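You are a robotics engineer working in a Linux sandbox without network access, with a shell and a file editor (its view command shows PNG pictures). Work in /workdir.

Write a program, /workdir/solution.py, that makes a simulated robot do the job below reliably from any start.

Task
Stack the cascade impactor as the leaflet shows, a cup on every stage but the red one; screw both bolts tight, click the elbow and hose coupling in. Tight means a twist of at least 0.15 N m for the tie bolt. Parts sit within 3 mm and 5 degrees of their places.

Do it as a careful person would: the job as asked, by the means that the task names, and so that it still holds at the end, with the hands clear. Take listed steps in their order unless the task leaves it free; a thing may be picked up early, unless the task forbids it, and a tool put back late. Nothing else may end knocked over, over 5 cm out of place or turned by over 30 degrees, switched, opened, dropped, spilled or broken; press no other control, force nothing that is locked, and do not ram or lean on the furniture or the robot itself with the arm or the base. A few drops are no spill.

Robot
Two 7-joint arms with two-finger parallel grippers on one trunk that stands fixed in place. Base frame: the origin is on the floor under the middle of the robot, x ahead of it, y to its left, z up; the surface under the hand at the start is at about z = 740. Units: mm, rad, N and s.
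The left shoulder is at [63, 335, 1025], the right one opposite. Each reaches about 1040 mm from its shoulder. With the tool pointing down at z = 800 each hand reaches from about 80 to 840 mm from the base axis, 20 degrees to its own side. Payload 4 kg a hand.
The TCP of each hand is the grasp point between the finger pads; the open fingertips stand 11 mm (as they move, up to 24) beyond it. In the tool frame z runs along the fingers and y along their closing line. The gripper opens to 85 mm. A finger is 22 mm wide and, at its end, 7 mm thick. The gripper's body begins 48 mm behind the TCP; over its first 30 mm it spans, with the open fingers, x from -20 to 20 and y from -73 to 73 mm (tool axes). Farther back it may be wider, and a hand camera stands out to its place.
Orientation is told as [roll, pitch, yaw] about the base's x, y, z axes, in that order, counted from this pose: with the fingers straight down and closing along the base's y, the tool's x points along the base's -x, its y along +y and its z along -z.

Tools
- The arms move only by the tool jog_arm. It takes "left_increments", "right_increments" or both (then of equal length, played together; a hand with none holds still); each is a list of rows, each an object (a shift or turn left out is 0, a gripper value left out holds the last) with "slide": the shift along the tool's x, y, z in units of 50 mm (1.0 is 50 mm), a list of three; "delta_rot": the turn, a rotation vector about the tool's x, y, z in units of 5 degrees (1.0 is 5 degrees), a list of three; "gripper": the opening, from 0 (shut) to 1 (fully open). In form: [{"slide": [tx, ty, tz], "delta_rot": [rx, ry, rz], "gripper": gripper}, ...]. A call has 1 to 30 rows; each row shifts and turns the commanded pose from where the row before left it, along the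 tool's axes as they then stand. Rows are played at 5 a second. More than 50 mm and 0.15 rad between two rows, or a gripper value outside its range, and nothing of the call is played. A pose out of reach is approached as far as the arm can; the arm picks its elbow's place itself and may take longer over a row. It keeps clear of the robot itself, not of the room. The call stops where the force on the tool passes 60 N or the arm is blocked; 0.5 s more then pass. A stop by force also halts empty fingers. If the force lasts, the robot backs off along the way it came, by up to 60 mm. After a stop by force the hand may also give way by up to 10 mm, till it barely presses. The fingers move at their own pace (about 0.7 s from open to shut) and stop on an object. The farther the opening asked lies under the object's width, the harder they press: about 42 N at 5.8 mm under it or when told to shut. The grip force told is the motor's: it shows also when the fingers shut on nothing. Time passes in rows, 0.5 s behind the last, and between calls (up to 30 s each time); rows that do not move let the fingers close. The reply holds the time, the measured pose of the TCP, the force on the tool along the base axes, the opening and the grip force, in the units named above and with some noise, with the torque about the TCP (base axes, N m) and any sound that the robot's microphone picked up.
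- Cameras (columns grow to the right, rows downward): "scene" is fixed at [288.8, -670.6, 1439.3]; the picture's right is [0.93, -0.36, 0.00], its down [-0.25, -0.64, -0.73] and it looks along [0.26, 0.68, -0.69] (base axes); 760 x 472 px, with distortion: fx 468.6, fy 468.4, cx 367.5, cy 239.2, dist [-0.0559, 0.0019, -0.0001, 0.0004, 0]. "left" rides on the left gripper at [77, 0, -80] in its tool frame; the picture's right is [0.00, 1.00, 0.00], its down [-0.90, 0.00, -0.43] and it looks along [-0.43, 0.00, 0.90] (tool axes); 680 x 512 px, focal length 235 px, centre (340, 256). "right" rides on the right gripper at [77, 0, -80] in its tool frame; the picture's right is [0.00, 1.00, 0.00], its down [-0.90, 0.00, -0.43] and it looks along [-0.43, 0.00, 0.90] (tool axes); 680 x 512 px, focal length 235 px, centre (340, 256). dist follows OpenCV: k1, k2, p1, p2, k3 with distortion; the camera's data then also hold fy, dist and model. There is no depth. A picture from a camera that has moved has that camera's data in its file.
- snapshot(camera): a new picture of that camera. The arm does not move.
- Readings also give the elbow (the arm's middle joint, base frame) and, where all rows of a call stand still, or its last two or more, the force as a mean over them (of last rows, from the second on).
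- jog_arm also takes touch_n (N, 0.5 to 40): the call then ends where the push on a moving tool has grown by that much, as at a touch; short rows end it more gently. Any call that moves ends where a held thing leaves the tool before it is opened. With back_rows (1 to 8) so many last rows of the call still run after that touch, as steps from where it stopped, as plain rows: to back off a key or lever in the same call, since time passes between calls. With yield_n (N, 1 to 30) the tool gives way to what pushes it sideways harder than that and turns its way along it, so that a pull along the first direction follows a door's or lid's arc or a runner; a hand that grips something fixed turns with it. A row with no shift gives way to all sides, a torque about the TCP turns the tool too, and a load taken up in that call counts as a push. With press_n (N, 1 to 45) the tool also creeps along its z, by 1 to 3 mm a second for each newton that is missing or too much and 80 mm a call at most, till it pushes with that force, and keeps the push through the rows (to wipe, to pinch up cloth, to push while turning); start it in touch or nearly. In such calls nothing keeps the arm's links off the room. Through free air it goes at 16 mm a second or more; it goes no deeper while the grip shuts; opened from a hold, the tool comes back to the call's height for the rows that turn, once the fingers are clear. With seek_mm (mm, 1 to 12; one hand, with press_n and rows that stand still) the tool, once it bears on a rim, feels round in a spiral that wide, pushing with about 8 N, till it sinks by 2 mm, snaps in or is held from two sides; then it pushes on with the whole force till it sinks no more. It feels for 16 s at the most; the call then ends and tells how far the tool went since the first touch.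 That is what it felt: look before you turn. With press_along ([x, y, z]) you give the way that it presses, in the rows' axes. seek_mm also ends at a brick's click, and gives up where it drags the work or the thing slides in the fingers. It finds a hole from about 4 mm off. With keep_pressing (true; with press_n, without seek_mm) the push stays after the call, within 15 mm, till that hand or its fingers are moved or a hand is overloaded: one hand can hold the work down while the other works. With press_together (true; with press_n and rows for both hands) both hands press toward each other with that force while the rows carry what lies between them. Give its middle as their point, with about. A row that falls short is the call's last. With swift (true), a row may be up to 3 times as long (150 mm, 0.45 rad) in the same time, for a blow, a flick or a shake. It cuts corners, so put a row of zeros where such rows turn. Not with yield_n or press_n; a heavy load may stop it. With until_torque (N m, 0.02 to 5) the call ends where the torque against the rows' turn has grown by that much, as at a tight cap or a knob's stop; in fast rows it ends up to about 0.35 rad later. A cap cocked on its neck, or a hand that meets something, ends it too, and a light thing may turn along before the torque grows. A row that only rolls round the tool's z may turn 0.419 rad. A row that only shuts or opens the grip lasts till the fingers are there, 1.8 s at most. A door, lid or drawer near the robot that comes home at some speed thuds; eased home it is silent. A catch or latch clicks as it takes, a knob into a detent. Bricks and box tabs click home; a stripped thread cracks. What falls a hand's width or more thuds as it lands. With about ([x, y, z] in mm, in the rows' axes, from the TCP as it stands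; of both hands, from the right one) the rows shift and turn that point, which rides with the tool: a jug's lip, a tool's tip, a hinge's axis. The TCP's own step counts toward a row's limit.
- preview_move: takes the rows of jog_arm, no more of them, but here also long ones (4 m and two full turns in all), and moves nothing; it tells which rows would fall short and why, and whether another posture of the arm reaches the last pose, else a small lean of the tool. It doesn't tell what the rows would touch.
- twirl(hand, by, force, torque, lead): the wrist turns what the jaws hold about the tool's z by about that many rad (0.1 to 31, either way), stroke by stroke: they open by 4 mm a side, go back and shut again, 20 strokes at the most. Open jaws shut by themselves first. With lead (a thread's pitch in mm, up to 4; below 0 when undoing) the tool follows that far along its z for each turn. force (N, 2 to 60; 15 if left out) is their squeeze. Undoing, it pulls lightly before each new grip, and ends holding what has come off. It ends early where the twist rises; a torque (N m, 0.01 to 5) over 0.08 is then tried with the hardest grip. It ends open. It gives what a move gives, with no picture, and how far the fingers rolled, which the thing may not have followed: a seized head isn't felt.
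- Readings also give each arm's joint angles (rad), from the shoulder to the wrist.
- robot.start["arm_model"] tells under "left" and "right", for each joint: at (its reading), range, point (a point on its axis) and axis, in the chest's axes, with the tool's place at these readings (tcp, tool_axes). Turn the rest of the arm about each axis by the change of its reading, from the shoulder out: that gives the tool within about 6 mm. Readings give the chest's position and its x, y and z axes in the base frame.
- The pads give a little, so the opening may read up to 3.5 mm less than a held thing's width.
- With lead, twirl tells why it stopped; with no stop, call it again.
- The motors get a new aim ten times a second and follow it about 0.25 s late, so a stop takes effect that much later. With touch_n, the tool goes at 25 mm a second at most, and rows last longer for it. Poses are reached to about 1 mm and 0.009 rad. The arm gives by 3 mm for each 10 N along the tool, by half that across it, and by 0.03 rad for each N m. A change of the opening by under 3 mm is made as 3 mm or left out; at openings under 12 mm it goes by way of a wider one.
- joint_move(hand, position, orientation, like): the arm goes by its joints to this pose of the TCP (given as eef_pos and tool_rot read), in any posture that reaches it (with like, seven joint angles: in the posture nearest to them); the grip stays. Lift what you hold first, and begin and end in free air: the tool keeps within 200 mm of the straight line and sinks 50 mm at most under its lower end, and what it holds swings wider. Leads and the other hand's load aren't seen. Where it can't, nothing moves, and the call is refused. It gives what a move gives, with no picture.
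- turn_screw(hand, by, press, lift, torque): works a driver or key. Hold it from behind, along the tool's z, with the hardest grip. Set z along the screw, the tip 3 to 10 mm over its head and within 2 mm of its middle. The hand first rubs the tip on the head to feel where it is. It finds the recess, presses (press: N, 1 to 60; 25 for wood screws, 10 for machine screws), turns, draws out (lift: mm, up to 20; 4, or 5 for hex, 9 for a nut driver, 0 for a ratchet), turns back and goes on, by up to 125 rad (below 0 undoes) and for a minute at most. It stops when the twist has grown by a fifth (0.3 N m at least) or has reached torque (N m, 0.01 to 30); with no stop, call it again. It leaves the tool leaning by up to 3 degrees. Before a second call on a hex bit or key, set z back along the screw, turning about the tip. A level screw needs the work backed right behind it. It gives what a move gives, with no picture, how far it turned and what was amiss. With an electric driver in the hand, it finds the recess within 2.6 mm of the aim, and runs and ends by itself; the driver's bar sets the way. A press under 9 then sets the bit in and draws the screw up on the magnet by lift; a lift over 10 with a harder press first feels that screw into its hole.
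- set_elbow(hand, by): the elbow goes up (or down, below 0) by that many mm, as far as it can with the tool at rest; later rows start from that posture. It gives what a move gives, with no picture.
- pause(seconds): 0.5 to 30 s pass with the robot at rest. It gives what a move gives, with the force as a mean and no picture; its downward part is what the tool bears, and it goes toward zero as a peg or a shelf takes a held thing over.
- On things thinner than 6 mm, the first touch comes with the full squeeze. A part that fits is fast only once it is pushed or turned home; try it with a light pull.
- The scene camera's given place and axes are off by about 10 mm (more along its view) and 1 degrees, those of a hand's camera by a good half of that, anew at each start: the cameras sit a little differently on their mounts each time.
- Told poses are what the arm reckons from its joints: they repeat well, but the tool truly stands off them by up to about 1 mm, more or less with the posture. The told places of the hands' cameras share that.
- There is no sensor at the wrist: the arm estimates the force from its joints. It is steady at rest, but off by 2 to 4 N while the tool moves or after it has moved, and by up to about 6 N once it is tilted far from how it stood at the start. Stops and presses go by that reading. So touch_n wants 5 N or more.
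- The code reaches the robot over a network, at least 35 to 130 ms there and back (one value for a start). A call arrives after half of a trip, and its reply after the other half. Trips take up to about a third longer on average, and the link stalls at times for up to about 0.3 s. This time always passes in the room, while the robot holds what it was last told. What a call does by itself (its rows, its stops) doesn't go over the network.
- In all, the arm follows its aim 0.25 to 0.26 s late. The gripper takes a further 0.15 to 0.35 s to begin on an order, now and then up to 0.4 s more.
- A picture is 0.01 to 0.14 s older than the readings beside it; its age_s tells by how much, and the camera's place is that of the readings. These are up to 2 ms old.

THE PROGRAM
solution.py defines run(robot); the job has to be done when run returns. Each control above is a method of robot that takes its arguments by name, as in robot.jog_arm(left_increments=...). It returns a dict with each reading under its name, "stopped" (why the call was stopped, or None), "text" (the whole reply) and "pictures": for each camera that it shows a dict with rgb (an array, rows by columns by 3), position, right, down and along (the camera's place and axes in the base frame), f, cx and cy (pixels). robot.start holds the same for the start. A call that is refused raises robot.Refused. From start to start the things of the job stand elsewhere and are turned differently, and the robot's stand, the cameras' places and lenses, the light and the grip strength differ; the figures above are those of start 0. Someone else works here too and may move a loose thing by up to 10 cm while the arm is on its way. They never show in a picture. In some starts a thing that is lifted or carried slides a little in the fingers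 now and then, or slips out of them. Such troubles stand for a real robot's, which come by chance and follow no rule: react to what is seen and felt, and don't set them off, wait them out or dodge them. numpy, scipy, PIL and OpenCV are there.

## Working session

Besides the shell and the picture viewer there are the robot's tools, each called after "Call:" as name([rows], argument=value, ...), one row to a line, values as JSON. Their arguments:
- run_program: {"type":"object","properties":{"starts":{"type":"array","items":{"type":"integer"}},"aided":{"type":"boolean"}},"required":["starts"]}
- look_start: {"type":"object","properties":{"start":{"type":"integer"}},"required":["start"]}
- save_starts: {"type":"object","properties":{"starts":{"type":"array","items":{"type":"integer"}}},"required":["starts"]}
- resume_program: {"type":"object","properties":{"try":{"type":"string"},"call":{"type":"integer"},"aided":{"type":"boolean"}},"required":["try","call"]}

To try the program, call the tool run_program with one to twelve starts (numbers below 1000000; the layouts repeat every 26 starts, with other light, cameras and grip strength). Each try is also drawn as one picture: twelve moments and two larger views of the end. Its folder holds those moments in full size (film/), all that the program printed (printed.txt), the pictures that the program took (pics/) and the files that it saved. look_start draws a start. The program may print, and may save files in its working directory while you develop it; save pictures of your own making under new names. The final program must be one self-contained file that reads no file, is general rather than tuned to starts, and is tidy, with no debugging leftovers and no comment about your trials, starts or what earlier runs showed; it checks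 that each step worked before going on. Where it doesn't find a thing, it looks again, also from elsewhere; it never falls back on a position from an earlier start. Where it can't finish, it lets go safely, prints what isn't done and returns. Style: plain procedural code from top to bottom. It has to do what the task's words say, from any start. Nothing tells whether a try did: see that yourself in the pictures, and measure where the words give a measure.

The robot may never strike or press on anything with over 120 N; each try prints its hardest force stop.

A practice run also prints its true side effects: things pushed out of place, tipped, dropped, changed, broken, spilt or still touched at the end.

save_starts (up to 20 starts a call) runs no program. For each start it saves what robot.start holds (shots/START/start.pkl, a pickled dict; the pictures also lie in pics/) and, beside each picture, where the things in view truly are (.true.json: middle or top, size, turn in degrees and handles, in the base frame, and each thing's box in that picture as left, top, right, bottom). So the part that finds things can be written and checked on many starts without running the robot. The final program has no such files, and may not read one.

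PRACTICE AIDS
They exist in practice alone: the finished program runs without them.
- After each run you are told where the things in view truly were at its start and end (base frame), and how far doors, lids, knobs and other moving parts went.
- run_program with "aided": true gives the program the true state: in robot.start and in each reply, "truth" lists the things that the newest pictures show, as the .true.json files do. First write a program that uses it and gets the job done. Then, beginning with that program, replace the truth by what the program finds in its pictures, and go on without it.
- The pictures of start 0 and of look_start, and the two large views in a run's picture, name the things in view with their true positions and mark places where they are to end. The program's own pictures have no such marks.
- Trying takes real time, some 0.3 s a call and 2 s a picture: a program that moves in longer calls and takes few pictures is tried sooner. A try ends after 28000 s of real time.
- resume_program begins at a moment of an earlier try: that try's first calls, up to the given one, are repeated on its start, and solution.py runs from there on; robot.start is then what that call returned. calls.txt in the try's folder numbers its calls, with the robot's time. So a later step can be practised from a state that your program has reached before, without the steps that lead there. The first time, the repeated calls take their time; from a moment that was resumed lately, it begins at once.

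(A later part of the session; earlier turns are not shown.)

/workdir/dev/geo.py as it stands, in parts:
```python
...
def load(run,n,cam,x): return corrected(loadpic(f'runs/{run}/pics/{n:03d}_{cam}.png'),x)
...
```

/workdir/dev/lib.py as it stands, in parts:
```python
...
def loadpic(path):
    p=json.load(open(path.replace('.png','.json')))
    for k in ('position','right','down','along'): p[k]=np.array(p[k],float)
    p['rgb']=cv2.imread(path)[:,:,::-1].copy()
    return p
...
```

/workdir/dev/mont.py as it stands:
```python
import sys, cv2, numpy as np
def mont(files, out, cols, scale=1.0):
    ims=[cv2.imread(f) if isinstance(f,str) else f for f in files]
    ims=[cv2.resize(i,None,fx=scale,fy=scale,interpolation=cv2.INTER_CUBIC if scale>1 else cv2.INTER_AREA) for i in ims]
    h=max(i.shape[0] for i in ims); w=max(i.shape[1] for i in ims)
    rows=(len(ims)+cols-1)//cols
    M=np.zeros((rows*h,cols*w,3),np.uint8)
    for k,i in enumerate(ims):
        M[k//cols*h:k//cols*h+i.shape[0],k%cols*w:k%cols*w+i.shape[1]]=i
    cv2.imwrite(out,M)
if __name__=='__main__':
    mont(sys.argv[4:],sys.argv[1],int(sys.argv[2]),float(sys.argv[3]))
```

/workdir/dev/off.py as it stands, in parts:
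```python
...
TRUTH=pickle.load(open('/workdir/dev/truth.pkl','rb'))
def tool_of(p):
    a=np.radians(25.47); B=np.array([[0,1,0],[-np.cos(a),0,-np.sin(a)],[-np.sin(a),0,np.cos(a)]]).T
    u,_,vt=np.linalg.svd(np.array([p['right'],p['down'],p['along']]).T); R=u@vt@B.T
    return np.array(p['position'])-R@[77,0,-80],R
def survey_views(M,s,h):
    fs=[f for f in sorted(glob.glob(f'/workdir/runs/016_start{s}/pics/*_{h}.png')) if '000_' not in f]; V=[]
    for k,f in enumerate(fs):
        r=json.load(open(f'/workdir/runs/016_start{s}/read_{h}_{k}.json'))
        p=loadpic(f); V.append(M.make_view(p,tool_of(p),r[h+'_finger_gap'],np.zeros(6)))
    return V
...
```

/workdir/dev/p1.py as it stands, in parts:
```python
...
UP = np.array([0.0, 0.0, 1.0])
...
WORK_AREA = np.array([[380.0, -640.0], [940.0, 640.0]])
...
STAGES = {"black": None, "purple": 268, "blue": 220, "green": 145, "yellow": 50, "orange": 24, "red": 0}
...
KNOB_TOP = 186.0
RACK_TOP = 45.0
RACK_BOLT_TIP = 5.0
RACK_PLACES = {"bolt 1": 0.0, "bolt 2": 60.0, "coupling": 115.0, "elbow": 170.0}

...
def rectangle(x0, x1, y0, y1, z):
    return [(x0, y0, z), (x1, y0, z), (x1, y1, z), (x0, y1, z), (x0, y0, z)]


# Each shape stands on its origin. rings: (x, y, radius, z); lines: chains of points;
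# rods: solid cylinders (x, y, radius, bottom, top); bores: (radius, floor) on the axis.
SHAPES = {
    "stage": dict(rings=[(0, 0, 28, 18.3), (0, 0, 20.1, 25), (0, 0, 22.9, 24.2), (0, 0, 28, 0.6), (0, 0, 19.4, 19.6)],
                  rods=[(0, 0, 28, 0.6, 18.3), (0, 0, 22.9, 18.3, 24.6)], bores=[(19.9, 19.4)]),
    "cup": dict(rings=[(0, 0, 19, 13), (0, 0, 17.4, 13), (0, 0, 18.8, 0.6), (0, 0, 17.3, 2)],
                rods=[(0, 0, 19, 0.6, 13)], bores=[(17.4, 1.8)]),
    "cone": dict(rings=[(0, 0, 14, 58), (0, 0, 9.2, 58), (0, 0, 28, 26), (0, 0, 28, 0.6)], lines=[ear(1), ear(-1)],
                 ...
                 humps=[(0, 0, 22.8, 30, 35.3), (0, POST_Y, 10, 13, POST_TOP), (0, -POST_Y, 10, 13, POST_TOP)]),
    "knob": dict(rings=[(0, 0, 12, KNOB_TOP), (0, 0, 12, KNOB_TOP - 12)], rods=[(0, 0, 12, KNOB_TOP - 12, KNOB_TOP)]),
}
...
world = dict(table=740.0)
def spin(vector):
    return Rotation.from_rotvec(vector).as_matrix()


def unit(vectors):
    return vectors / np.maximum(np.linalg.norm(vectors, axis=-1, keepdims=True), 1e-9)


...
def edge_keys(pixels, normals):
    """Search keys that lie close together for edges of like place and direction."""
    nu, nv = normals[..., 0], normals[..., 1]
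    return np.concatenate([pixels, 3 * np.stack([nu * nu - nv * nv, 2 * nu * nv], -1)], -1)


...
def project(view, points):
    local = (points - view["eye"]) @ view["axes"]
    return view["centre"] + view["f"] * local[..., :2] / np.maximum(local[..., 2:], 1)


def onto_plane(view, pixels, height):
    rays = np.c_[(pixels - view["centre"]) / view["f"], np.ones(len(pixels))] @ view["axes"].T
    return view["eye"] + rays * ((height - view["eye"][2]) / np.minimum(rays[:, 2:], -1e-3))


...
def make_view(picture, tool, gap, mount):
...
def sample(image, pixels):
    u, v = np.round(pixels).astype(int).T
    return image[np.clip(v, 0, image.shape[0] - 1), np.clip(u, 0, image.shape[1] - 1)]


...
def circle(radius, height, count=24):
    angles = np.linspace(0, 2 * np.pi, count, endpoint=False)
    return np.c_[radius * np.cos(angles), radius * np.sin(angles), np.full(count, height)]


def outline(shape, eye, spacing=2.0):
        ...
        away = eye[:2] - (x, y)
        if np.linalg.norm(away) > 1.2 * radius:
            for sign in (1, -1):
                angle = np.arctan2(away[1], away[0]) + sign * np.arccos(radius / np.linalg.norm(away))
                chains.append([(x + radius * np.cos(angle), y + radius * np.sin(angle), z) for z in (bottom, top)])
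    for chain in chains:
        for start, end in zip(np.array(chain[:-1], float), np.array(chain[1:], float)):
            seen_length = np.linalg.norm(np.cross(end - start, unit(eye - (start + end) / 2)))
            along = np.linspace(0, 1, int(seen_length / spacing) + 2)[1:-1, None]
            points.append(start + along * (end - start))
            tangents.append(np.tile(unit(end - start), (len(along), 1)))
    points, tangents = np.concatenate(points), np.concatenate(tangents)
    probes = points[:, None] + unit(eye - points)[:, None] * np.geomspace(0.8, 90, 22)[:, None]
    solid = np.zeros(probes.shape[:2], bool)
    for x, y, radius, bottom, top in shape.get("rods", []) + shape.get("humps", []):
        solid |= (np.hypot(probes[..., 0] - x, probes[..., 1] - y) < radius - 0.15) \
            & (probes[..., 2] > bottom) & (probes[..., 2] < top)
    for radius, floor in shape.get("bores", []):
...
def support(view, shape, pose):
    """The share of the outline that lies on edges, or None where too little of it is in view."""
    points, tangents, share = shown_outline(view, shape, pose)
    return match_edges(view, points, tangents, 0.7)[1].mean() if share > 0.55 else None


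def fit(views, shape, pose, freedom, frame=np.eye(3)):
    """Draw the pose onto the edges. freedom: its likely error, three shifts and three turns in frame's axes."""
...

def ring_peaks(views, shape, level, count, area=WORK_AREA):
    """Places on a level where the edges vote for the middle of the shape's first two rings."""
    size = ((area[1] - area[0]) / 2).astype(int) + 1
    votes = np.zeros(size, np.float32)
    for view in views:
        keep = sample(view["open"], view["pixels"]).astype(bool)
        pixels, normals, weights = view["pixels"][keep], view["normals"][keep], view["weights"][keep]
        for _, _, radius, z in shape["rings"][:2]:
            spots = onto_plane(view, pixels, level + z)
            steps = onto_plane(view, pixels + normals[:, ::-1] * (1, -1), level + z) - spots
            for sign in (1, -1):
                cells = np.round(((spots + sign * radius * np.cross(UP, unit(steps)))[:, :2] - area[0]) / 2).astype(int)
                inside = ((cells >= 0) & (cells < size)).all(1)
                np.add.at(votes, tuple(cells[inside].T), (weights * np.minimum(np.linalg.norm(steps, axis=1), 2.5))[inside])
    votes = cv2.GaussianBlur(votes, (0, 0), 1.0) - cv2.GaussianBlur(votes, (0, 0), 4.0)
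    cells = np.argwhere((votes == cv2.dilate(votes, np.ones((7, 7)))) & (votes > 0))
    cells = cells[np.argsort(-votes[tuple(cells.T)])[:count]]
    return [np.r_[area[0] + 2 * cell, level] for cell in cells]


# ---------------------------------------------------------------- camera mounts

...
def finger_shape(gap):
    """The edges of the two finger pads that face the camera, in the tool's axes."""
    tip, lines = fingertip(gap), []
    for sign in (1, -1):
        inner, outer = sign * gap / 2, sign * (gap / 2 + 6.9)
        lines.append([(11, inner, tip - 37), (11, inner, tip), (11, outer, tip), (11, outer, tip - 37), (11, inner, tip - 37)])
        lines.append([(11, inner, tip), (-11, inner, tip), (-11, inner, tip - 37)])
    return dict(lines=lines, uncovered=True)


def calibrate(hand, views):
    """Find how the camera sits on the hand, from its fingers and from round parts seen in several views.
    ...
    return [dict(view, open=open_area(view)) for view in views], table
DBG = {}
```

```bash
cd /workdir; python3 - <<'E'
s=open('dev/p1.py').read()
a=s.index("        inner, outer = sign * gap / 2"); b=s.index("    return dict(lines=lines, uncovered=True)")
s=s[:a]+"""        pad, inner, outer = (sign * (gap / 2 + out) for out in (0.1, 1.55, 6.7))
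        lines.append([(11, y, tip - back) for y, back in ((inner, 3.3), (outer, 3.3), (outer, 37.3), (inner, 37.3), (inner, 3.3))])
        lines += [[(9, pad, tip - 0.4), (-9, pad, tip - 0.4)], [(-11, pad, tip - 5), (-11, pad, tip - 37)]]
"""+s[b:]
s=s.replace("DBG = {}\n","""DBG = {}


# ---------------------------------------------------------------- finding the parts

def yawed(angle):
    return spin(angle * UP)


def yaw_of(rotation):
    return np.arctan2(rotation[1, 0], rotation[0, 0])


def rate(views, shape, pose):
    \"\"\"The support of a pose in the views that show it best.\"\"\"
    supports = sorted((s for s in (support(view, shape, pose) for view in views) if s is not None), reverse=True)
    return np.mean(supports[:max(2, (len(supports) + 1) // 2)]) if supports else 0.0


def best_yaw(views, shape, position, angles):
    return position, yawed(max(angles, key=lambda angle: rate(views, shape, (position, yawed(angle)))))


def candidates(views, kind, level, count, area=WORK_AREA):
    \"\"\"Fitted poses of a shape standing on a level, each with its rating, the best first.\"\"\"
    shape, found = SHAPES[kind], []
    for spot in ring_peaks(views, shape, level, count, area):
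        pose = (spot, np.eye(3))
        near = [view for view in views if sample(view["open"], project(view, (spot + shape["rings"][0][3] * UP)[None]))[0]]
        near = sorted(near, key=lambda view: np.linalg.norm(view["eye"] - spot))[:4]
        if "lines" in shape:
            pose = best_yaw(near[:2], shape, spot, np.radians(np.arange(0, 360 if kind == "base" else 180, 4)))
        pose = fit(near, shape, pose, (5, 5, 0, 0, 0, 0.1 if "lines" in shape else 0))
        found.append((rate(near, shape, pose), pose))
    return sorted(found, key=lambda item: -item[0])
""")
open('dev/p1.py','w').write(s)
E
cat > dev/t2.py <<'E'
from off import *
import p1 as M
ALL={}
for s in range(12):
    t0=time.time(); V=[]; tb=[]
    for h in ('left','right'):
        v,t=M.calibrate(h,survey_views(M,s,h)); V+=v; tb.append(t)
    table=np.mean(tb); ALL[s]=(V,table); out=f'{s} table {np.round(tb,1)}'
    for kind,key,n,lev in (('stage','stage',20,0),('cup','cup',30,0),('cone','cone',8,0),('knob','bolt',10,5),('base','base',8,0)):
        C=M.candidates(V,kind,table+lev,n); T=[t for t in TRUTH[s] if key in t['name']]; good=[];bad=[];err=[]
        for r,p in C:
            d=[np.linalg.norm(p[0][:2]-t['centre'][:2]) for t in T]
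            if d and min(d)<5: good.append(r); err.append(min(d))
            elif not d or min(d)>25: bad.append((round(r,2),min(TRUTH[s],key=lambda t:np.linalg.norm(p[0][:2]-t['centre'][:2]))['name'][:3] if min(np.linalg.norm(p[0][:2]-t['centre'][:2]) for t in TRUTH[s])<25 else p[0][:2].round().astype(int).tolist()))
        out+=f'\n   {kind} {len(good)}/{len(T)} min {min(good,default=0):.2f} err {max(err,default=0):.1f} bad {bad[:3]}'
        if kind=='base': out+=f' yaw {np.degrees(M.yaw_of(C[0][1][1])):.1f}'
    print(out,round(time.time()-t0),flush=True)
    pickle.dump(([{k:v[k] for k in v if k!='tree'} for v in V],table),open(f'/tmp/sv{s}.pkl','wb'))
E
python3 dev/t2.py
```

```text
0 table [740.1 740. ]
   stage 7/7 min 0.45 err 1.0 bad [(0.28, [655, 28]), (0.28, 'col'), (0.27, 'col')]
   cup 6/6 min 0.46 err 2.7 bad [(0.35, 'yel'), (0.35, 'ora'), (0.35, 'bla')]
   cone 1/1 min 0.58 err 0.2 bad [(0.22, [714, -588]), (0.21, [714, -525]), (0.17, [646, -589])]
   knob 2/2 min 0.48 err 1.1 bad [(0.52, [654, 342]), (0.35, [677, 135]), (0.34, [515, 250])]
   base 0/0 min 0.00 err 0.0 bad [(0.57, [650, 30]), (0.19, 'yel'), (0.15, 'red')] yaw -0.3 19
1 table [740.8 740.9]
   stage 7/7 min 0.47 err 1.4 bad [(0.28, 'col'), (0.25, 'col'), (0.23, 'col')]
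   cup 6/6 min 0.47 err 1.2 bad [(0.41, 'gre'), (0.39, 'red'), (0.38, 'yel')]
   cone 1/1 min 0.52 err 0.8 bad [(0.24, [716, -634]), (0.19, 'bla'), (0.16, [646, -632])]
   knob 1/2 min 0.52 err 1.2 bad [(0.37, [709, 121]), (0.3, [644, 133]), (0.28, [560, 303])]
   base 0/0 min 0.00 err 0.0 bad [(0.59, [650, -71]), (0.2, 'gre'), (0.16, 'blu')] yaw -0.2 19
2 table [740.9 739.6]
   stage 7/7 min 0.60 err 0.9 bad [(0.34, 'col'), (0.31, [655, 28]), (0.25, 'col')]
   cup 6/6 min 0.46 err 2.2 bad [(0.47, 'ora'), (0.4, 'yel'), (0.4, 'pur')]
   cone 1/1 min 0.67 err 1.0 bad [(0.19, [710, -305]), (0.18, [714, -591]), (0.16, [714, -525])]
   knob 1/2 min 0.48 err 1.3 bad [(0.61, [513, 353]), (0.59, [664, 349]), (0.5, [570, 347])]
   base 0/0 min 0.00 err 0.0 bad [(0.64, [651, 30]), (0.21, 'gre'), (0.18, 'pur')] yaw -0.0 18
3 table [740.1 740.6]
   stage 7/7 min 0.50 err 1.7 bad [(0.33, 'col'), (0.33, 'col'), (0.29, [655, -22])]
   cup 6/6 min 0.52 err 1.7 bad [(0.42, 'yel'), (0.36, 'bla'), (0.35, 'pur')]
   cone 1/1 min 0.58 err 1.0 bad [(0.22, [713, -576]), (0.16, [647, -577]), (0.15, [671, -579])]
   knob 2/2 min 0.54 err 1.1 bad [(0.33, [724, -50]), (0.32, [498, -66]), (0.31, [596, -65])]
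   base 0/0 min 0.00 err 0.0 bad [(0.64, [650, -19]), (0.22, 'pur'), (0.18, 'gre')] yaw -0.0 17
4 table [740.4 739.4]
   stage 7/7 min 0.52 err 2.6 bad [(0.26, 'col'), (0.26, 'col'), (0.24, 'col')]
   cup 6/6 min 0.47 err 3.7 bad [(0.39, 'bla'), (0.35, 'ora'), (0.34, 'gre')]
   cone 1/1 min 0.52 err 2.6 bad [(0.24, [772, -632]), (0.19, [707, -635]), (0.14, [708, -348])]
   knob 2/2 min 0.51 err 0.7 bad [(0.33, [738, 221]), (0.29, [687, -77]), (0.29, [521, 111])]
   base 0/0 min 0.00 err 0.0 bad [(0.65, [700, -69]), (0.18, 'gre'), (0.15, 'ora')] yaw 0.2 14
5 table [740.5 740.1]
   stage 7/7 min 0.55 err 1.0 bad [(0.25, 'col'), (0.25, [655, -71]), (0.25, 'col')]
   cup 6/6 min 0.52 err 1.4 bad [(0.42, 'bla'), (0.39, 'red'), (0.35, 'ora')]
   cone 1/1 min 0.61 err 0.2 bad [(0.19, [713, -632]), (0.15, [648, -632]), (0.12, [668, -632])]
   knob 0/2 min 0.00 err 0.0 bad [(0.57, 'ora'), (0.5, [572, 116]), (0.34, [501, -47])]
   base 0/0 min 0.00 err 0.0 bad [(0.6, [650, -70]), (0.17, 'blu'), (0.17, 'yel')] yaw 0.0 14
6 table [740.1 739.8]
   stage 7/7 min 0.49 err 1.6 bad [(0.32, 'col'), (0.26, [655, -73]), (0.25, 'col')]
   cup 6/6 min 0.48 err 1.4 bad [(0.39, 'yel'), (0.35, 'ora'), (0.35, 'bla')]
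   cone 1/1 min 0.59 err 1.4 bad [(0.23, [714, -630]), (0.16, [645, -631]), (0.13, 'col')]
   knob 1/2 min 0.64 err 0.5 bad [(0.5, [528, 350]), (0.31, [610, -135]), (0.28, [484, 149])]
   base 0/0 min 0.00 err 0.0 bad [(0.63, [650, -71]), (0.18, 'yel'), (0.17, 'ora')] yaw -0.2 14
7 table [739.6 739.8]
   stage 7/7 min 0.50 err 2.0 bad [(0.29, 'col'), (0.28, 'col'), (0.26, 'col')]
   cup 6/6 min 0.50 err 1.4 bad [(0.36, 'gre'), (0.36, 'bla'), (0.35, 'ora')]
   cone 1/1 min 0.54 err 1.1 bad [(0.23, [714, -576]), (0.16, [648, -580]), (0.14, [704, -517])]
   knob 1/2 min 0.58 err 0.5 bad [(0.54, [499, 352]), (0.36, [575, 30]), (0.34, [581, 121])]
   base 0/0 min 0.00 err 0.0 bad [(0.57, [650, -21]), (0.16, 'yel'), (0.15, 'yel')] yaw -0.2 21
8 table [740.3 739.3]
   stage 7/7 min 0.49 err 1.1 bad [(0.28, [655, 29]), (0.28, 'col'), (0.26, 'col')]
   cup 6/6 min 0.53 err 1.4 bad [(0.37, 'gre'), (0.36, 'bla'), (0.35, 'yel')]
   cone 1/1 min 0.60 err 0.8 bad [(0.19, [714, -584]), (0.18, [647, -587]), (0.17, [647, -517])]
   knob 1/2 min 0.50 err 2.3 bad [(0.56, [482, 353]), (0.56, [642, 327]), (0.31, [535, 133])]
   base 0/0 min 0.00 err 0.0 bad [(0.65, [650, 31]), (0.18, 'gre'), (0.16, 'yel')] yaw -0.0 22
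9 table [740.2 740. ]
   stage 7/7 min 0.45 err 1.3 bad [(0.28, 'col'), (0.26, 'col'), (0.25, 'col')]
   cup 6/6 min 0.51 err 2.2 bad [(0.33, 'bla'), (0.32, 'inl'), (0.31, 'yel')]
   cone 1/1 min 0.68 err 0.6 bad [(0.22, [714, -593]), (0.2, [714, -526]), (0.16, [645, -593])]
   knob 2/2 min 0.56 err 1.3 bad [(0.47, [709, 332]), (0.3, [548, 127]), (0.3, [663, -33])]
   base 0/0 min 0.00 err 0.0 bad [(0.61, [650, 30]), (0.21, 'gre'), (0.18, 'gre')] yaw -0.1 17
10 table [740.3 739.4]
   stage 7/7 min 0.53 err 0.9 bad [(0.3, 'col'), (0.29, 'col'), (0.29, 'col')]
   cup 6/6 min 0.54 err 0.9 bad [(0.4, 'bla'), (0.37, 'gre'), (0.37, 'blu')]
   cone 1/1 min 0.66 err 1.0 bad [(0.24, [714, -576]), (0.17, [646, -576]), (0.13, [650, -309])]
   knob 2/2 min 0.57 err 1.2 bad [(0.53, [640, 341]), (0.34, [564, 107]), (0.3, [546, 147])]
   base 0/0 min 0.00 err 0.0 bad [(0.59, [649, -20]), (0.19, 'gre'), (0.17, 'red')] yaw -0.1 14
11 table [740.7 739.3]
   stage 7/7 min 0.57 err 2.1 bad [(0.29, [657, -70]), (0.25, 'col'), (0.25, 'col')]
   cup 6/6 min 0.50 err 2.9 bad [(0.42, 'yel'), (0.41, 'bla'), (0.39, 'gre')]
   cone 1/1 min 0.67 err 0.4 bad [(0.22, [717, -636]), (0.18, [647, -632]), (0.15, [670, -637])]
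   knob 1/2 min 0.62 err 1.0 bad [(0.4, [507, 322]), (0.34, [482, -52]), (0.33, [632, 96])]
   base 0/0 min 0.00 err 0.0 bad [(0.55, [651, -69]), (0.2, 'blu'), (0.17, 'ora')] yaw 0.1 19
```

```bash
cd /workdir; cat >> dev/off.py <<'E'
MOUNT0={'left':np.r_[1.8,1.2,-4.,np.radians([0.08,-0.31,0.35])],'right':np.r_[-5,-6.4,-0.3,np.radians([-0.23,0.24,0.38])]}
def view0(M,run,n,h,gap):
    p=loadpic(f'/workdir/runs/{run}_start0/pics/{n:03d}_{h}.png'); return M.make_view(p,tool_of(p),gap,MOUNT0[h])
def orthov(M,v,pose,x0,x1,y0,y1,z,res=0.25,gain=1.0,plane='xy'):
    xs=np.arange(x0,x1,res); ys=np.arange(y1,y0,-res); X,Y=np.meshgrid(xs,ys); Z=np.full_like(X,z)
    P=np.stack({'xy':[X,Y,Z],'xz':[X,Z,Y],'yz':[Z,X,Y]}[plane],-1)
    uv=M.project(v,pose[0]+P@pose[1].T).astype(np.float32)
    im=cv2.remap(np.clip(v['rgb'][:,:,::-1]*gain,0,255).astype(np.uint8),uv[...,0],uv[...,1],cv2.INTER_CUBIC)
    for x in range(int(np.ceil(x0/10))*10,int(x1),10):
        u=int((x-x0)/res); cv2.line(im,(u,0),(u,8),(0,255,255)); x%20 or cv2.putText(im,str(x),(u-8,20),0,0.35,(0,255,255))
    for y in range(int(np.ceil(y0/10))*10,int(y1),10):
        u=int((y1-y)/res); cv2.line(im,(0,u),(8,u),(0,255,255)); cv2.putText(im,str(y),(10,u+4),0,0.35,(0,255,255))
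    return im
E
ls runs/014_start0/pics runs/015_start0/pics runs/012_start0/pics| grep right.png | tr '\n' ' '; python3 - <<'E'
import sys; sys.path.insert(0,'dev')
from off import *
import p1 as M
fs=sorted(glob.glob('runs/014_start0/pics/*right.png')); n=[int(f.split('/')[-1][:3]) for f in fs]
v=view0(M,'014',n[0],'right',50); v2=view0(M,'014',n[1],'right',50); v3=view0(M,'006',63,'right',85)
rack=(np.array([719.6,-111.0,740]),M.yawed(np.radians(-105)))
a=orthov(M,v,rack,-50,220,-60,50,45,gain=1.3)
b=orthov(M,v,rack,140,200,-60,30,103); b2=orthov(M,v2,rack,140,200,-60,30,103); c=orthov(M,v,rack,140,200,-60,30,89.5); d=orthov(M,v2,rack,140,200,-60,30,49)
e=orthov(M,v3,rack,90,200,30,120,0,plane='xz')
cv2.imwrite('view/a.png',np.vstack([np.pad(a,((0,0),(0,320),(0,0))),np.hstack([b,b2,c,d,e])]))
E
```

```text
392_right.png 397_right.png 402_right.png 404_right.png 406_right.png 409_right.png 413_right.png 416_right.png 420_right.png 450_right.png 452_right.png 458_right.png 462_right.png 465_right.png 468_right.png 472_right.png 475_right.png 478_right.png 483_right.png 487_right.png 489_right.png 494_right.png 496_right.png 501_right.png 504_right.png 506_right.png 509_right.png 512_right.png 516_right.png 519_right.png 522_right.png 530_right.png 534_right.png 
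```

View /workdir/view/a.png

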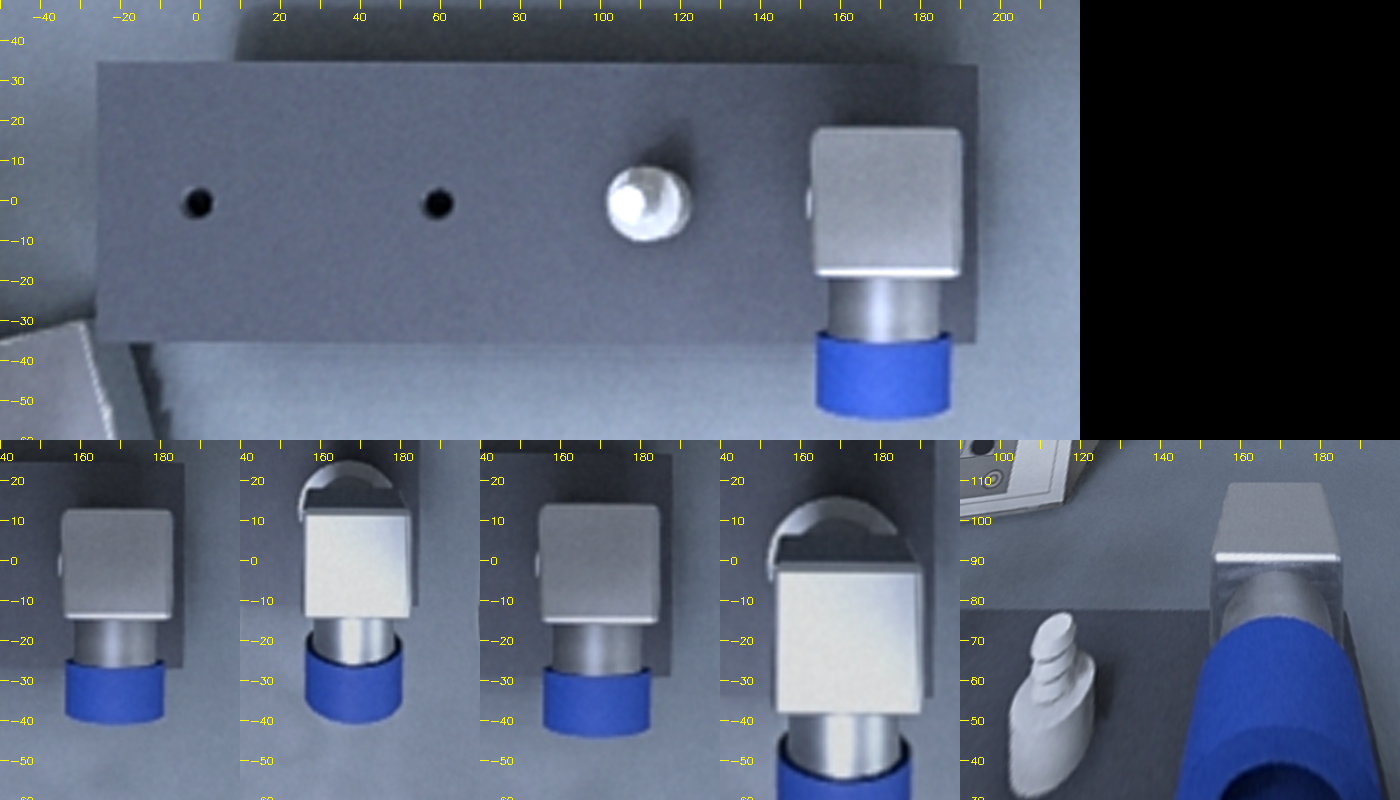

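```bash
cd /workdir; python3 - <<'E'
s=open('dev/p1.py').read()
a=s.index('    "knob": dict('); b=s.index("}\n\narms =")
s=s[:a]+'''    "bolt": dict(rings=[(0, 0, 12, KNOB_TOP), (0, 0, 12, KNOB_TOP - 12), (0, 0, 3, 0.3)],
                 rods=[(0, 0, 3, 0, KNOB_TOP - 16), (0, 0, 12, KNOB_TOP - 12, KNOB_TOP)]),
    "coupling": dict(rings=[(0, 0, 8.2, 24), (0, 0, 8.2, 10), (0, 0, 3.4, 40), (0, 0, 3.8, 0.3)],
                     rods=[(0, 0, 8.2, 10, 24), (0, 0, 3.8, 0, 10), (0, 0, 3.8, 24, 39)]),
    "elbow": dict(rings=[(0, 0, 16, 16), (0, 0, 16, 12)],
                  lines=[rectangle(-13.7, 13.7, -13.7, 13.7, 69.8), arch(27), arch(42)]
                  + [[(x0, s * r, 56), (x1, s * r, 56)] for s in (1, -1) for x0, x1, r in ((15, 27, 11), (27, 42, 13.4))],
                  humps=[(0, 0, 14.5, 42, 69), (0, 0, 11, 16, 42), (0, 0, 16, 12, 16), (28, 0, 11, 45, 62)]),
    "rack": dict(lines=[rectangle(-25, 195, -35, 35, RACK_TOP)]),
'''+s[b:]
s=s.replace('''# Each shape stands''','''def arch(x):
    """The upper half of the elbow's blue mouth, x in front of its axis."""
    return [(x, 13.4 * np.cos(angle), 56 + 13.4 * np.sin(angle)) for angle in np.linspace(0.3, np.pi - 0.3, 7)]


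# Each shape stands''')
s=s.replace("""            along = np.linspace(0, 1, int(seen_length / spacing) + 2)[1:-1, None]
""","""            count = int(seen_length / spacing) + 1
            along = (np.arange(count)[:, None] + 0.5) / count
""")
open('dev/p1.py','w').write(s)
E
grep -n "snapshot" runs/012_start0/calls.txt | tail -9 | tr '\n' ' '; cut -c1-120 runs/012_start0/printed.txt | head -18; python3 - <<'E'
import sys; sys.path.insert(0,'/workdir/dev')
from off import *
import p1 as M
ims=[]
for run,n,h,g in (('012',402,'right',24),('012',404,'right',24),('012',406,'right',24),('011',371,'right',24),('009',319,'left',28),('009',322,'left',28),('014',465,'right',28),('015',504,'right',16)):
    im=cv2.imread(f'/workdir/runs/{run}_start0/pics/{n:03d}_{h}.png')[170:380,265:415]; ims.append(cv2.resize(np.clip(im*1.2,0,255).astype(np.uint8),None,fx=3,fy=3,interpolation=cv2.INTER_CUBIC))
mont(ims,'/workdir/view/a.png',4)
E
```

```text
343:343 609.5 s snapshot 348:348 614.9 s snapshot 353:353 620.5 s snapshot 355:355 621.6 s snapshot 357:357 624.1 s snapshot 360:360 627.6 s snapshot 364:364 631.3 s snapshot 367:367 635.2 s snapshot 370:370 640.0 s snapshot goto err [ 0.3  0.2 -1.2] [0. 0. 0.] t 605.8 r [650.3, -16.9, 997.0] F [-2.1, 2.3, -1.6] M [-0.16, -0.39, 0.1] gap 36.0 
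goto err [-0.4  0.9  0.4] [-2.  4. -0.] t 608.0 r [699.6, -110.1, 1000.4] F [-0.8, 0.6, 0.8] M [0.08, -0.26, 0.14] gap 3
goto err [0.1 0.1 0.1] [-2. -0.  0.] t 609.4 r [716.3, -111.2, 980.3] F [-1.6, -0.1, 0.5] M [0.07, -0.17, 0.07] gap 43.9
goto err [-0.1 -0.2 -0.5] [-4. -0.  1.] t 610.4 r [716.1, -111.5, 954.7] F [-1.2, 1.0, -0.6] M [-0.05, -0.19, -0.04] gap
goto err [ 0.2  0.1 -0.6] [-4. -0.  1.] t 611.3 r [716.4, -111.2, 944.6] F [-1.7, -0.5, 1.5] M [0.19, -0.2, 0.26] gap 43
grip 0 t 613.2 r [716.4, -111.2, 944.9] F [-1.7, -0.6, 1.5] M [0.17, -0.21, 0.27] gap 24.1 42.4 q [0.39, 0.83, 0.08, 0.9
goto err [0.  0.3 0.5] [-2. -0.  0.] t 614.8 r [716.2, -111.0, 993.7] F [-0.8, 0.6, -0.1] M [0.0, -0.25, -0.06] gap 24.1
goto err [ 0.  -0.1  0.2] [-4. -0. -0.] t 615.9 r [637.0, -110.0, 995.1] F [-2.3, 1.0, 0.6] M [0.1, -0.5, 0.05] gap 24.1
goto err [ 0.1 -0.5  0.4] [-4. -1. -0.] t 617.1 r [567.1, -60.4, 995.3] F [-2.7, 0.1, 0.6] M [0.18, -0.29, 0.09] gap 24.
goto err [-0.4  0.1 -0.4] [-2. -0.  0.] t 618.9 r [566.6, 105.2, 994.5] F [-2.0, 1.0, 0.4] M [-0.01, -0.42, -0.14] gap 2
goto err [ 0.5  0.7 -0.2] [-4. -0.  1.] t 620.4 r [647.9, 105.8, 989.7] F [-2.7, -0.7, -0.6] M [0.14, -0.5, -0.02] gap 2
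goto err [-0.4  0.2 -0.1] [-2. -0.  0.] t 621.5 r [647.0, 100.3, 976.8] F [-1.3, 0.7, 0.7] M [0.01, -0.18, -0.03] gap 24
side err [-0.1  0.4  0. ] [-2. -0.  0.] t 624.0 r [647.3, 76.0, 976.9] F [-1.0, 0.1, -0.2] M [0.11, -0.04, 0.08] gap 24.
pause t 625.3 r [647.3, 76.1, 976.9] F [-1.0, 0.2, -0.2] M [0.09, -0.04, 0.08] gap 24.1 41.7 q [0.7, 0.92, 0.09, 0.65, 0
[('inlet ', [650.0, 30.0, 932.0], 0, 90.0), ('tie bo', [650.0, 77.0, 870.0], 0, -105.0), ('tie bo', [650.0, -16.0, 855.0
touch err [-0.3 -0.4  9.3] [-2. -0.  0.] t 627.5 r [647.1, 75.2, 968.2] F [-2.1, 0.4, -0.8] M [0.04, -0.37, 0.17] gap 24
tip [650.1  75.1 768.3]
pause t 628.7 r [647.1, 75.3, 968.2] F [-3.7, -1.4, -0.2] M [0.02, -0.34, 0.18] gap 24.1 41.5 q [0.7, 0.92, 0.09, 0.68, 
```

View /workdir/view/a.png

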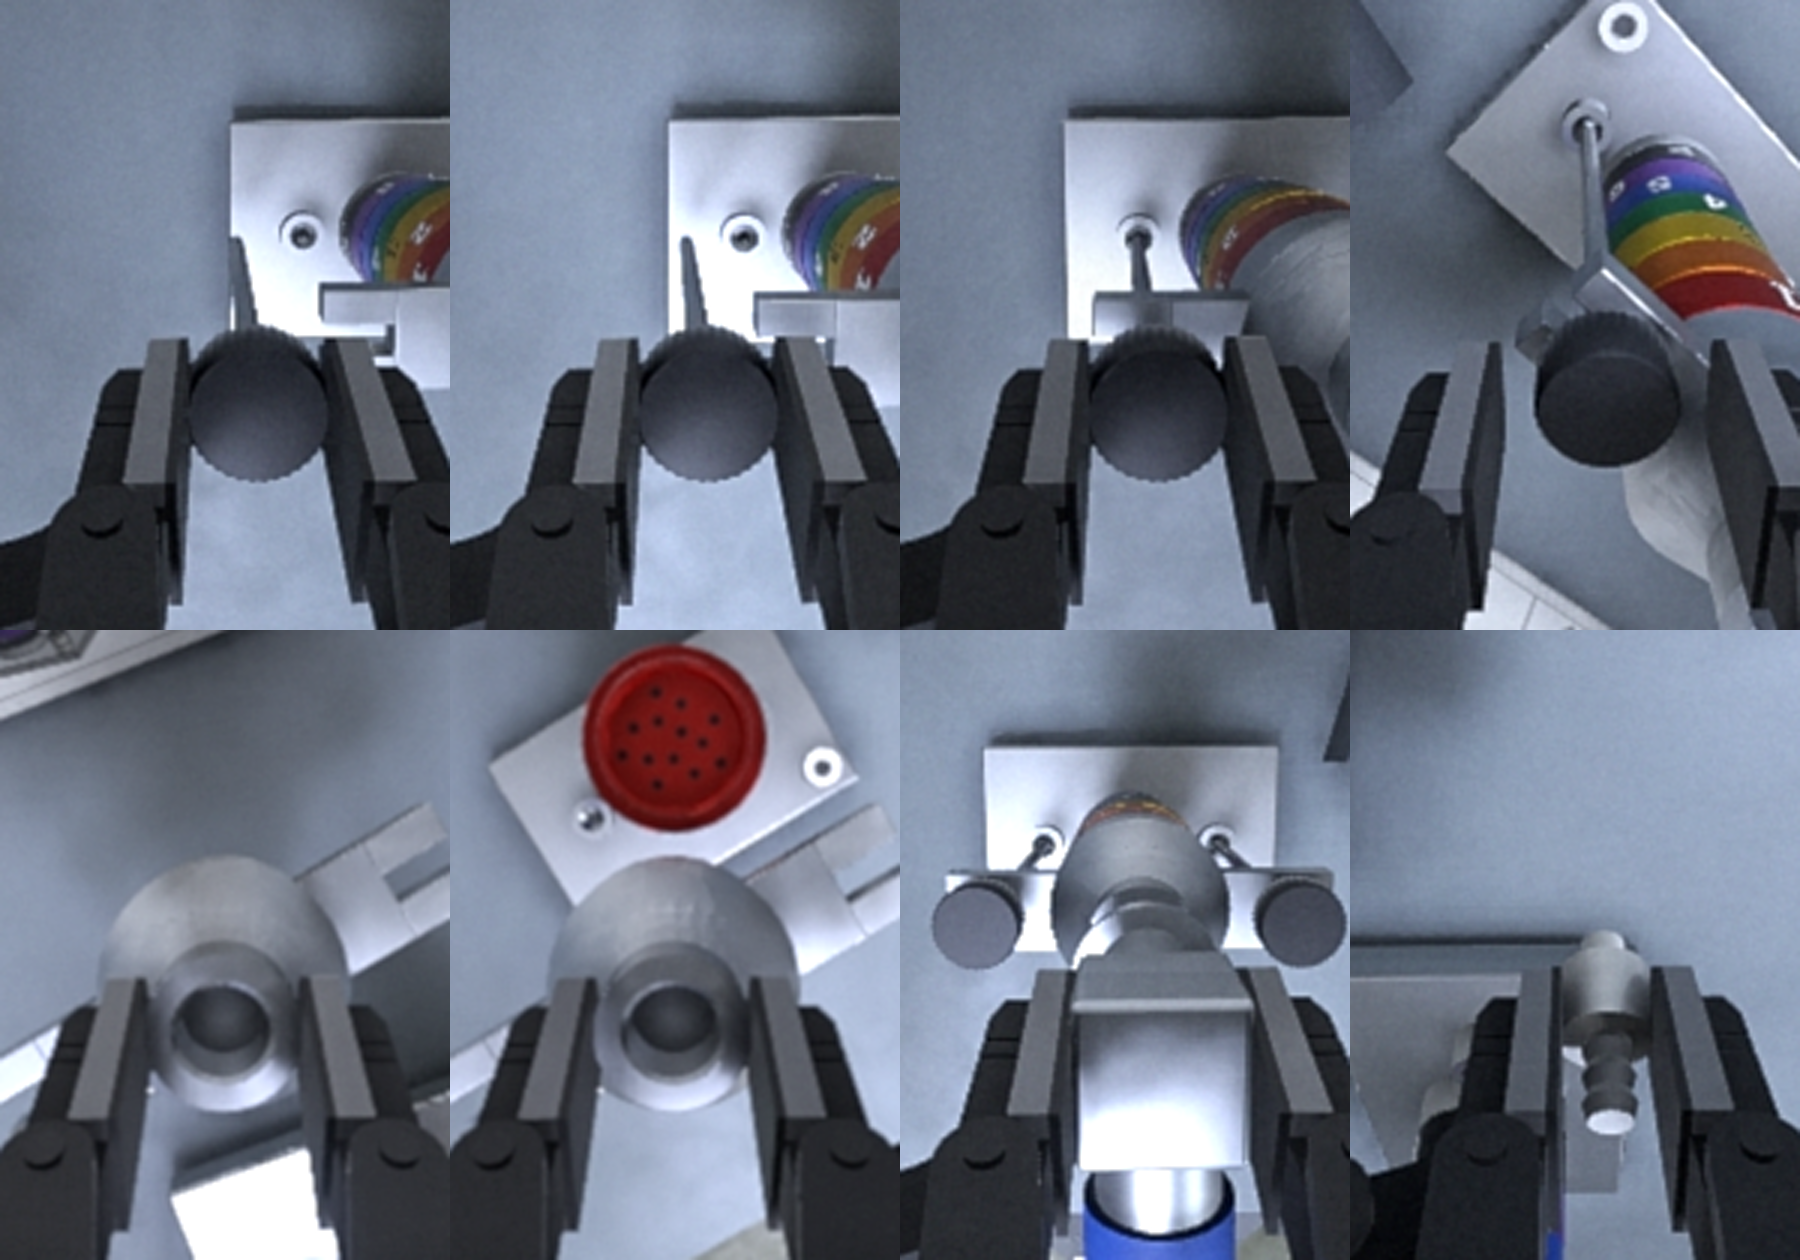

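```bash
cd /workdir; python3 - <<'E'
s=open('dev/p1.py').read()
a=s.index("def ring_peaks("); b=s.index("# ---------------------------------------------------------------- camera mounts")
s=s[:a]+'''def edges_on_plane(views, height):
    """All edges laid onto a level plane: their places, their directions and the length each stands for."""
    spots, steps, weights = [], [], []
    for view in views:
        keep = sample(view["open"], view["pixels"]).astype(bool)
        pixels, normals = view["pixels"][keep], view["normals"][keep]
        spots.append(onto_plane(view, pixels, height))
        steps.append(onto_plane(view, pixels + normals[:, ::-1] * (1, -1), height) - spots[-1])
        weights.append(view["weights"][keep] * np.minimum(np.linalg.norm(steps[-1], axis=1), 2.5))
    return np.concatenate(spots), unit(np.concatenate(steps)), np.concatenate(weights)


def tally(spots, weights, area):
    """The weights summed in cells of 2 mm."""
    size = ((area[1] - area[0]) / 2).astype(int) + 1
    cells = np.round((spots[:, :2] - area[0]) / 2).astype(int)
    inside = ((cells >= 0) & (cells < size)).all(1)
    sums = np.bincount(cells[inside] @ (size[1], 1), weights[inside], size.prod())
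    return sums.reshape(size).astype(np.float32)


def ring_peaks(views, shape, level, count, area=WORK_AREA):
    """Places on a level where the edges vote for the middle of the shape's first two rings."""
    votes = 0
    for _, _, radius, z in shape["rings"][:2]:
        spots, directions, weights = edges_on_plane(views, level + z)
        votes = votes + sum(tally(spots + sign * radius * np.cross(UP, directions), weights, area) for sign in (1, -1))
    votes = cv2.GaussianBlur(votes, (0, 0), 1.0) - cv2.GaussianBlur(votes, (0, 0), 4.0)
    cells = np.argwhere((votes == cv2.dilate(votes, np.ones((7, 7)))) & (votes > 0))
    cells = cells[np.argsort(-votes[tuple(cells.T)])[:count]]
    return [np.r_[area[0] + 2 * cell, level] for cell in cells]


'''+s[b:]
s+='''

def rack_pose(rack, name):
    """Where a part stands in the rack."""
    along, height = RACK_PLACES[name]
    return rack[0] + rack[1] @ (along, 0, height), rack[1] @ yawed(-np.pi / 2)


def find_rack(views):
    """The rack's pose, from the two long edges of its top and from the parts that stand in it."""
    spots, directions, weights = edges_on_plane(views, world["table"] + RACK_TOP)
    inside = ((spots[:, :2] > WORK_AREA[0]) & (spots[:, :2] < WORK_AREA[1])).all(1)
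    middle, area = np.r_[WORK_AREA.mean(0), world["table"]], np.array([[-700.0, -700.0], [700.0, 700.0]])
    spots, directions, weights = spots[inside] - middle, directions[inside], weights[inside]
    peaks = []
    for angle in np.radians(np.arange(0, 180, 1.5)):
        axes = yawed(angle)
        lengthwise, crosswise = np.abs(directions @ axes[:, 1]) < 0.12, np.abs(directions @ axes[:, 0]) < 0.12
        sides = cv2.boxFilter(tally(spots[lengthwise] @ axes, weights[lengthwise], area), -1, (2, 110), normalize=False)
        ends = cv2.boxFilter(tally(spots[crosswise] @ axes, weights[crosswise], area), -1, (35, 3), normalize=False)
        votes = np.minimum(np.roll(sides, 17, 1), np.roll(sides, -18, 1)) + (np.roll(ends, 55, 0) + np.roll(ends, -55, 0)) / 2
        cell = np.array(np.unravel_index(votes.argmax(), votes.shape))
        peaks.append((votes.max(), middle + axes @ np.r_[area[0] + 2 * cell, 0], angle))
    found = []
    for _, centre, angle in sorted(peaks, key=lambda peak: -peak[0])[:8]:
        for axes in (yawed(angle), yawed(angle + np.pi)):
            rack = fit(views, SHAPES["rack"], (centre - 85 * axes[:, 0], axes), (5, 5, 0, 0, 0, 0.05))
            parts = [rate(views, SHAPES[kind_of(name)], rack_pose(rack, name)) for name in RACK_PLACES]
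            found.append((rate(views, SHAPES["rack"], rack) + np.mean(parts), rack))
    DBG["racks"] = found
    return max(found, key=lambda item: item[0])


def kind_of(name):
    return "stage" if name in STAGES else name.split()[0]


def stage_colour(views, position):
    """The hue (degrees) and the saturation of a stage, from the parts of it that do not glare."""
    points = position + np.concatenate([circle(25.5, 19), circle(12, 20), circle(21.5, 25)])
    colours = []
    for view in views:
        pixels = project(view, points)
        colours.append(sample(view["rgb"], pixels)[sample(view["open"], pixels).astype(bool)])
    colours = np.concatenate(colours).astype(np.float32)
    chroma = np.ptp(colours, axis=1)
    vivid = colours[(chroma >= np.median(chroma)) & (colours.max(1) < 250)] if colours.max(1).min() < 250 else colours
    hue, saturation, value = cv2.cvtColor((vivid if len(vivid) else colours).mean(0)[None, None], cv2.COLOR_RGB2HSV)[0, 0]
    return hue, saturation, np.median(chroma)
'''
s=s.replace('RACK_BOLT_TIP = 5.0\nRACK_PLACES = {"bolt 1": 0.0, "bolt 2": 60.0, "coupling": 115.0, "elbow": 170.0}','RACK_PLACES = {"bolt 1": (0, 5), "bolt 2": (60, 5), "coupling": (115, 35), "elbow": (170, 33)}')
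open('dev/p1.py','w').write(s)
E
cat >> dev/off.py <<'E'
def load_survey(M,s):
    V,table=pickle.load(open(f'/tmp/sv{s}.pkl','rb')); M.world['table']=table
    for v in V: v['tree']=M.cKDTree(M.edge_keys(v['pixels'],v['normals']))
    return V
E
python3 - <<'E'
import sys; sys.path.insert(0,'/workdir/dev')
from off import *
import p1 as M
for s in range(12):
    V=load_survey(M,s); t=time.time(); r,p=M.find_rack(V); B=[t for t in TRUTH[s] if 'bolt' in t['name']]; b=max(B,key=lambda t:t['centre'][1])
    print(s,round(r,2),(p[0][:2]-b['centre'][:2]).round(1),round(np.degrees(M.yaw_of(p[1]))-b['yaw'],1),'next',max([round(q,2) for q,pp in M.DBG['racks'] if np.linalg.norm(pp[0]-p[0])>10]),[round(M.rate(V,M.SHAPES[M.kind_of(n)],M.rack_pose(p,n)),2) for n in M.RACK_PLACES],round(time.time()-t,1),
      [(t['name'][:3],*np.round(M.stage_colour(V,np.r_[t['centre'][:2],740]),1)[[0,2]].astype(int).tolist()) for t in TRUTH[s] if 'stage' in t['name']])
E
```

```text
0 0.81 [0.9 0.2] -0.1 next 0.5 [0.27, 0.29, 0.51, 0.41] 4.6 [('bla', 222, 11), ('pur', 262, 77), ('blu', 224, 111), ('gre', 152, 68), ('yel', 48, 114), ('ora', 22, 122), ('red', 358, 107)]
1 1.07 [ 0.  -0.7] -0.1 next 0.73 [0.38, 0.38, 0.47, 0.37] 4.3 [('bla', 219, 6), ('pur', 267, 76), ('blu', 224, 105), ('gre', 149, 99), ('yel', 47, 144), ('ora', 23, 140), ('red', 0, 112)]
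2 0.9 [ 0.7 -1.4] -0.2 next 0.52 [0.37, 0.36, 0.59, 0.41] 3.9 [('bla', 217, 10), ('pur', 264, 73), ('blu', 223, 123), ('gre', 149, 89), ('yel', 48, 152), ('ora', 23, 146), ('red', 0, 126)]
3 1.0 [1.  1.4] -0.4 next 0.62 [0.37, 0.4, 0.53, 0.49] 4.3 [('bla', 213, 6), ('pur', 267, 92), ('blu', 222, 143), ('gre', 145, 62), ('yel', 49, 140), ('ora', 23, 117), ('red', 1, 96)]
4 0.98 [1.3 0. ] 0.8 next 0.72 [0.31, 0.25, 0.4, 0.38] 4.3 [('bla', 215, 4), ('pur', 268, 75), ('blu', 221, 104), ('gre', 144, 61), ('yel', 46, 142), ('ora', 23, 137), ('red', 2, 106)]
5 0.78 [ 0.2 -0.3] 0.4 next 0.51 [0.32, 0.25, 0.4, 0.3] 4.4 [('bla', 217, 3), ('pur', 272, 84), ('blu', 221, 114), ('gre', 142, 80), ('yel', 47, 145), ('ora', 24, 138), ('red', 2, 124)]
6 1.17 [-0.9 -0.4] -0.5 next 0.77 [0.41, 0.46, 0.54, 0.44] 3.8 [('bla', 223, 8), ('pur', 268, 94), ('blu', 222, 132), ('gre', 148, 83), ('yel', 47, 147), ('ora', 23, 146), ('red', 0, 97)]
7 0.91 [ 0.3 -0.6] 0.4 next 0.56 [0.31, 0.33, 0.51, 0.47] 3.9 [('bla', 211, 10), ('pur', 264, 76), ('blu', 223, 107), ('gre', 150, 80), ('yel', 50, 136), ('ora', 23, 126), ('red', 0, 89)]
8 1.1 [-0.1  1.3] 0.6 next 0.76 [0.37, 0.3, 0.56, 0.39] 3.6 [('bla', 179, 7), ('pur', 268, 69), ('blu', 221, 87), ('gre', 143, 64), ('yel', 51, 130), ('ora', 22, 107), ('red', 2, 89)]
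9 1.03 [-0.6 -1.2] -0.2 next 0.6 [0.46, 0.49, 0.53, 0.45] 4.7 [('bla', 216, 14), ('pur', 260, 62), ('blu', 224, 104), ('gre', 150, 55), ('yel', 52, 107), ('ora', 22, 87), ('red', 359, 65)]
10 1.01 [-0.1  0.4] -0.1 next 0.6 [0.37, 0.37, 0.61, 0.51] 4.6 [('bla', 214, 6), ('pur', 265, 71), ('blu', 222, 100), ('gre', 147, 93), ('yel', 46, 132), ('ora', 23, 128), ('red', 1, 81)]
11 0.95 [1.3 0.7] -0.2 next 0.63 [0.29, 0.28, 0.52, 0.48] 4.7 [('bla', 226, 6), ('pur', 268, 69), ('blu', 222, 132), ('gre', 148, 93), ('yel', 47, 161), ('ora', 23, 150), ('red', 1, 99)]
```

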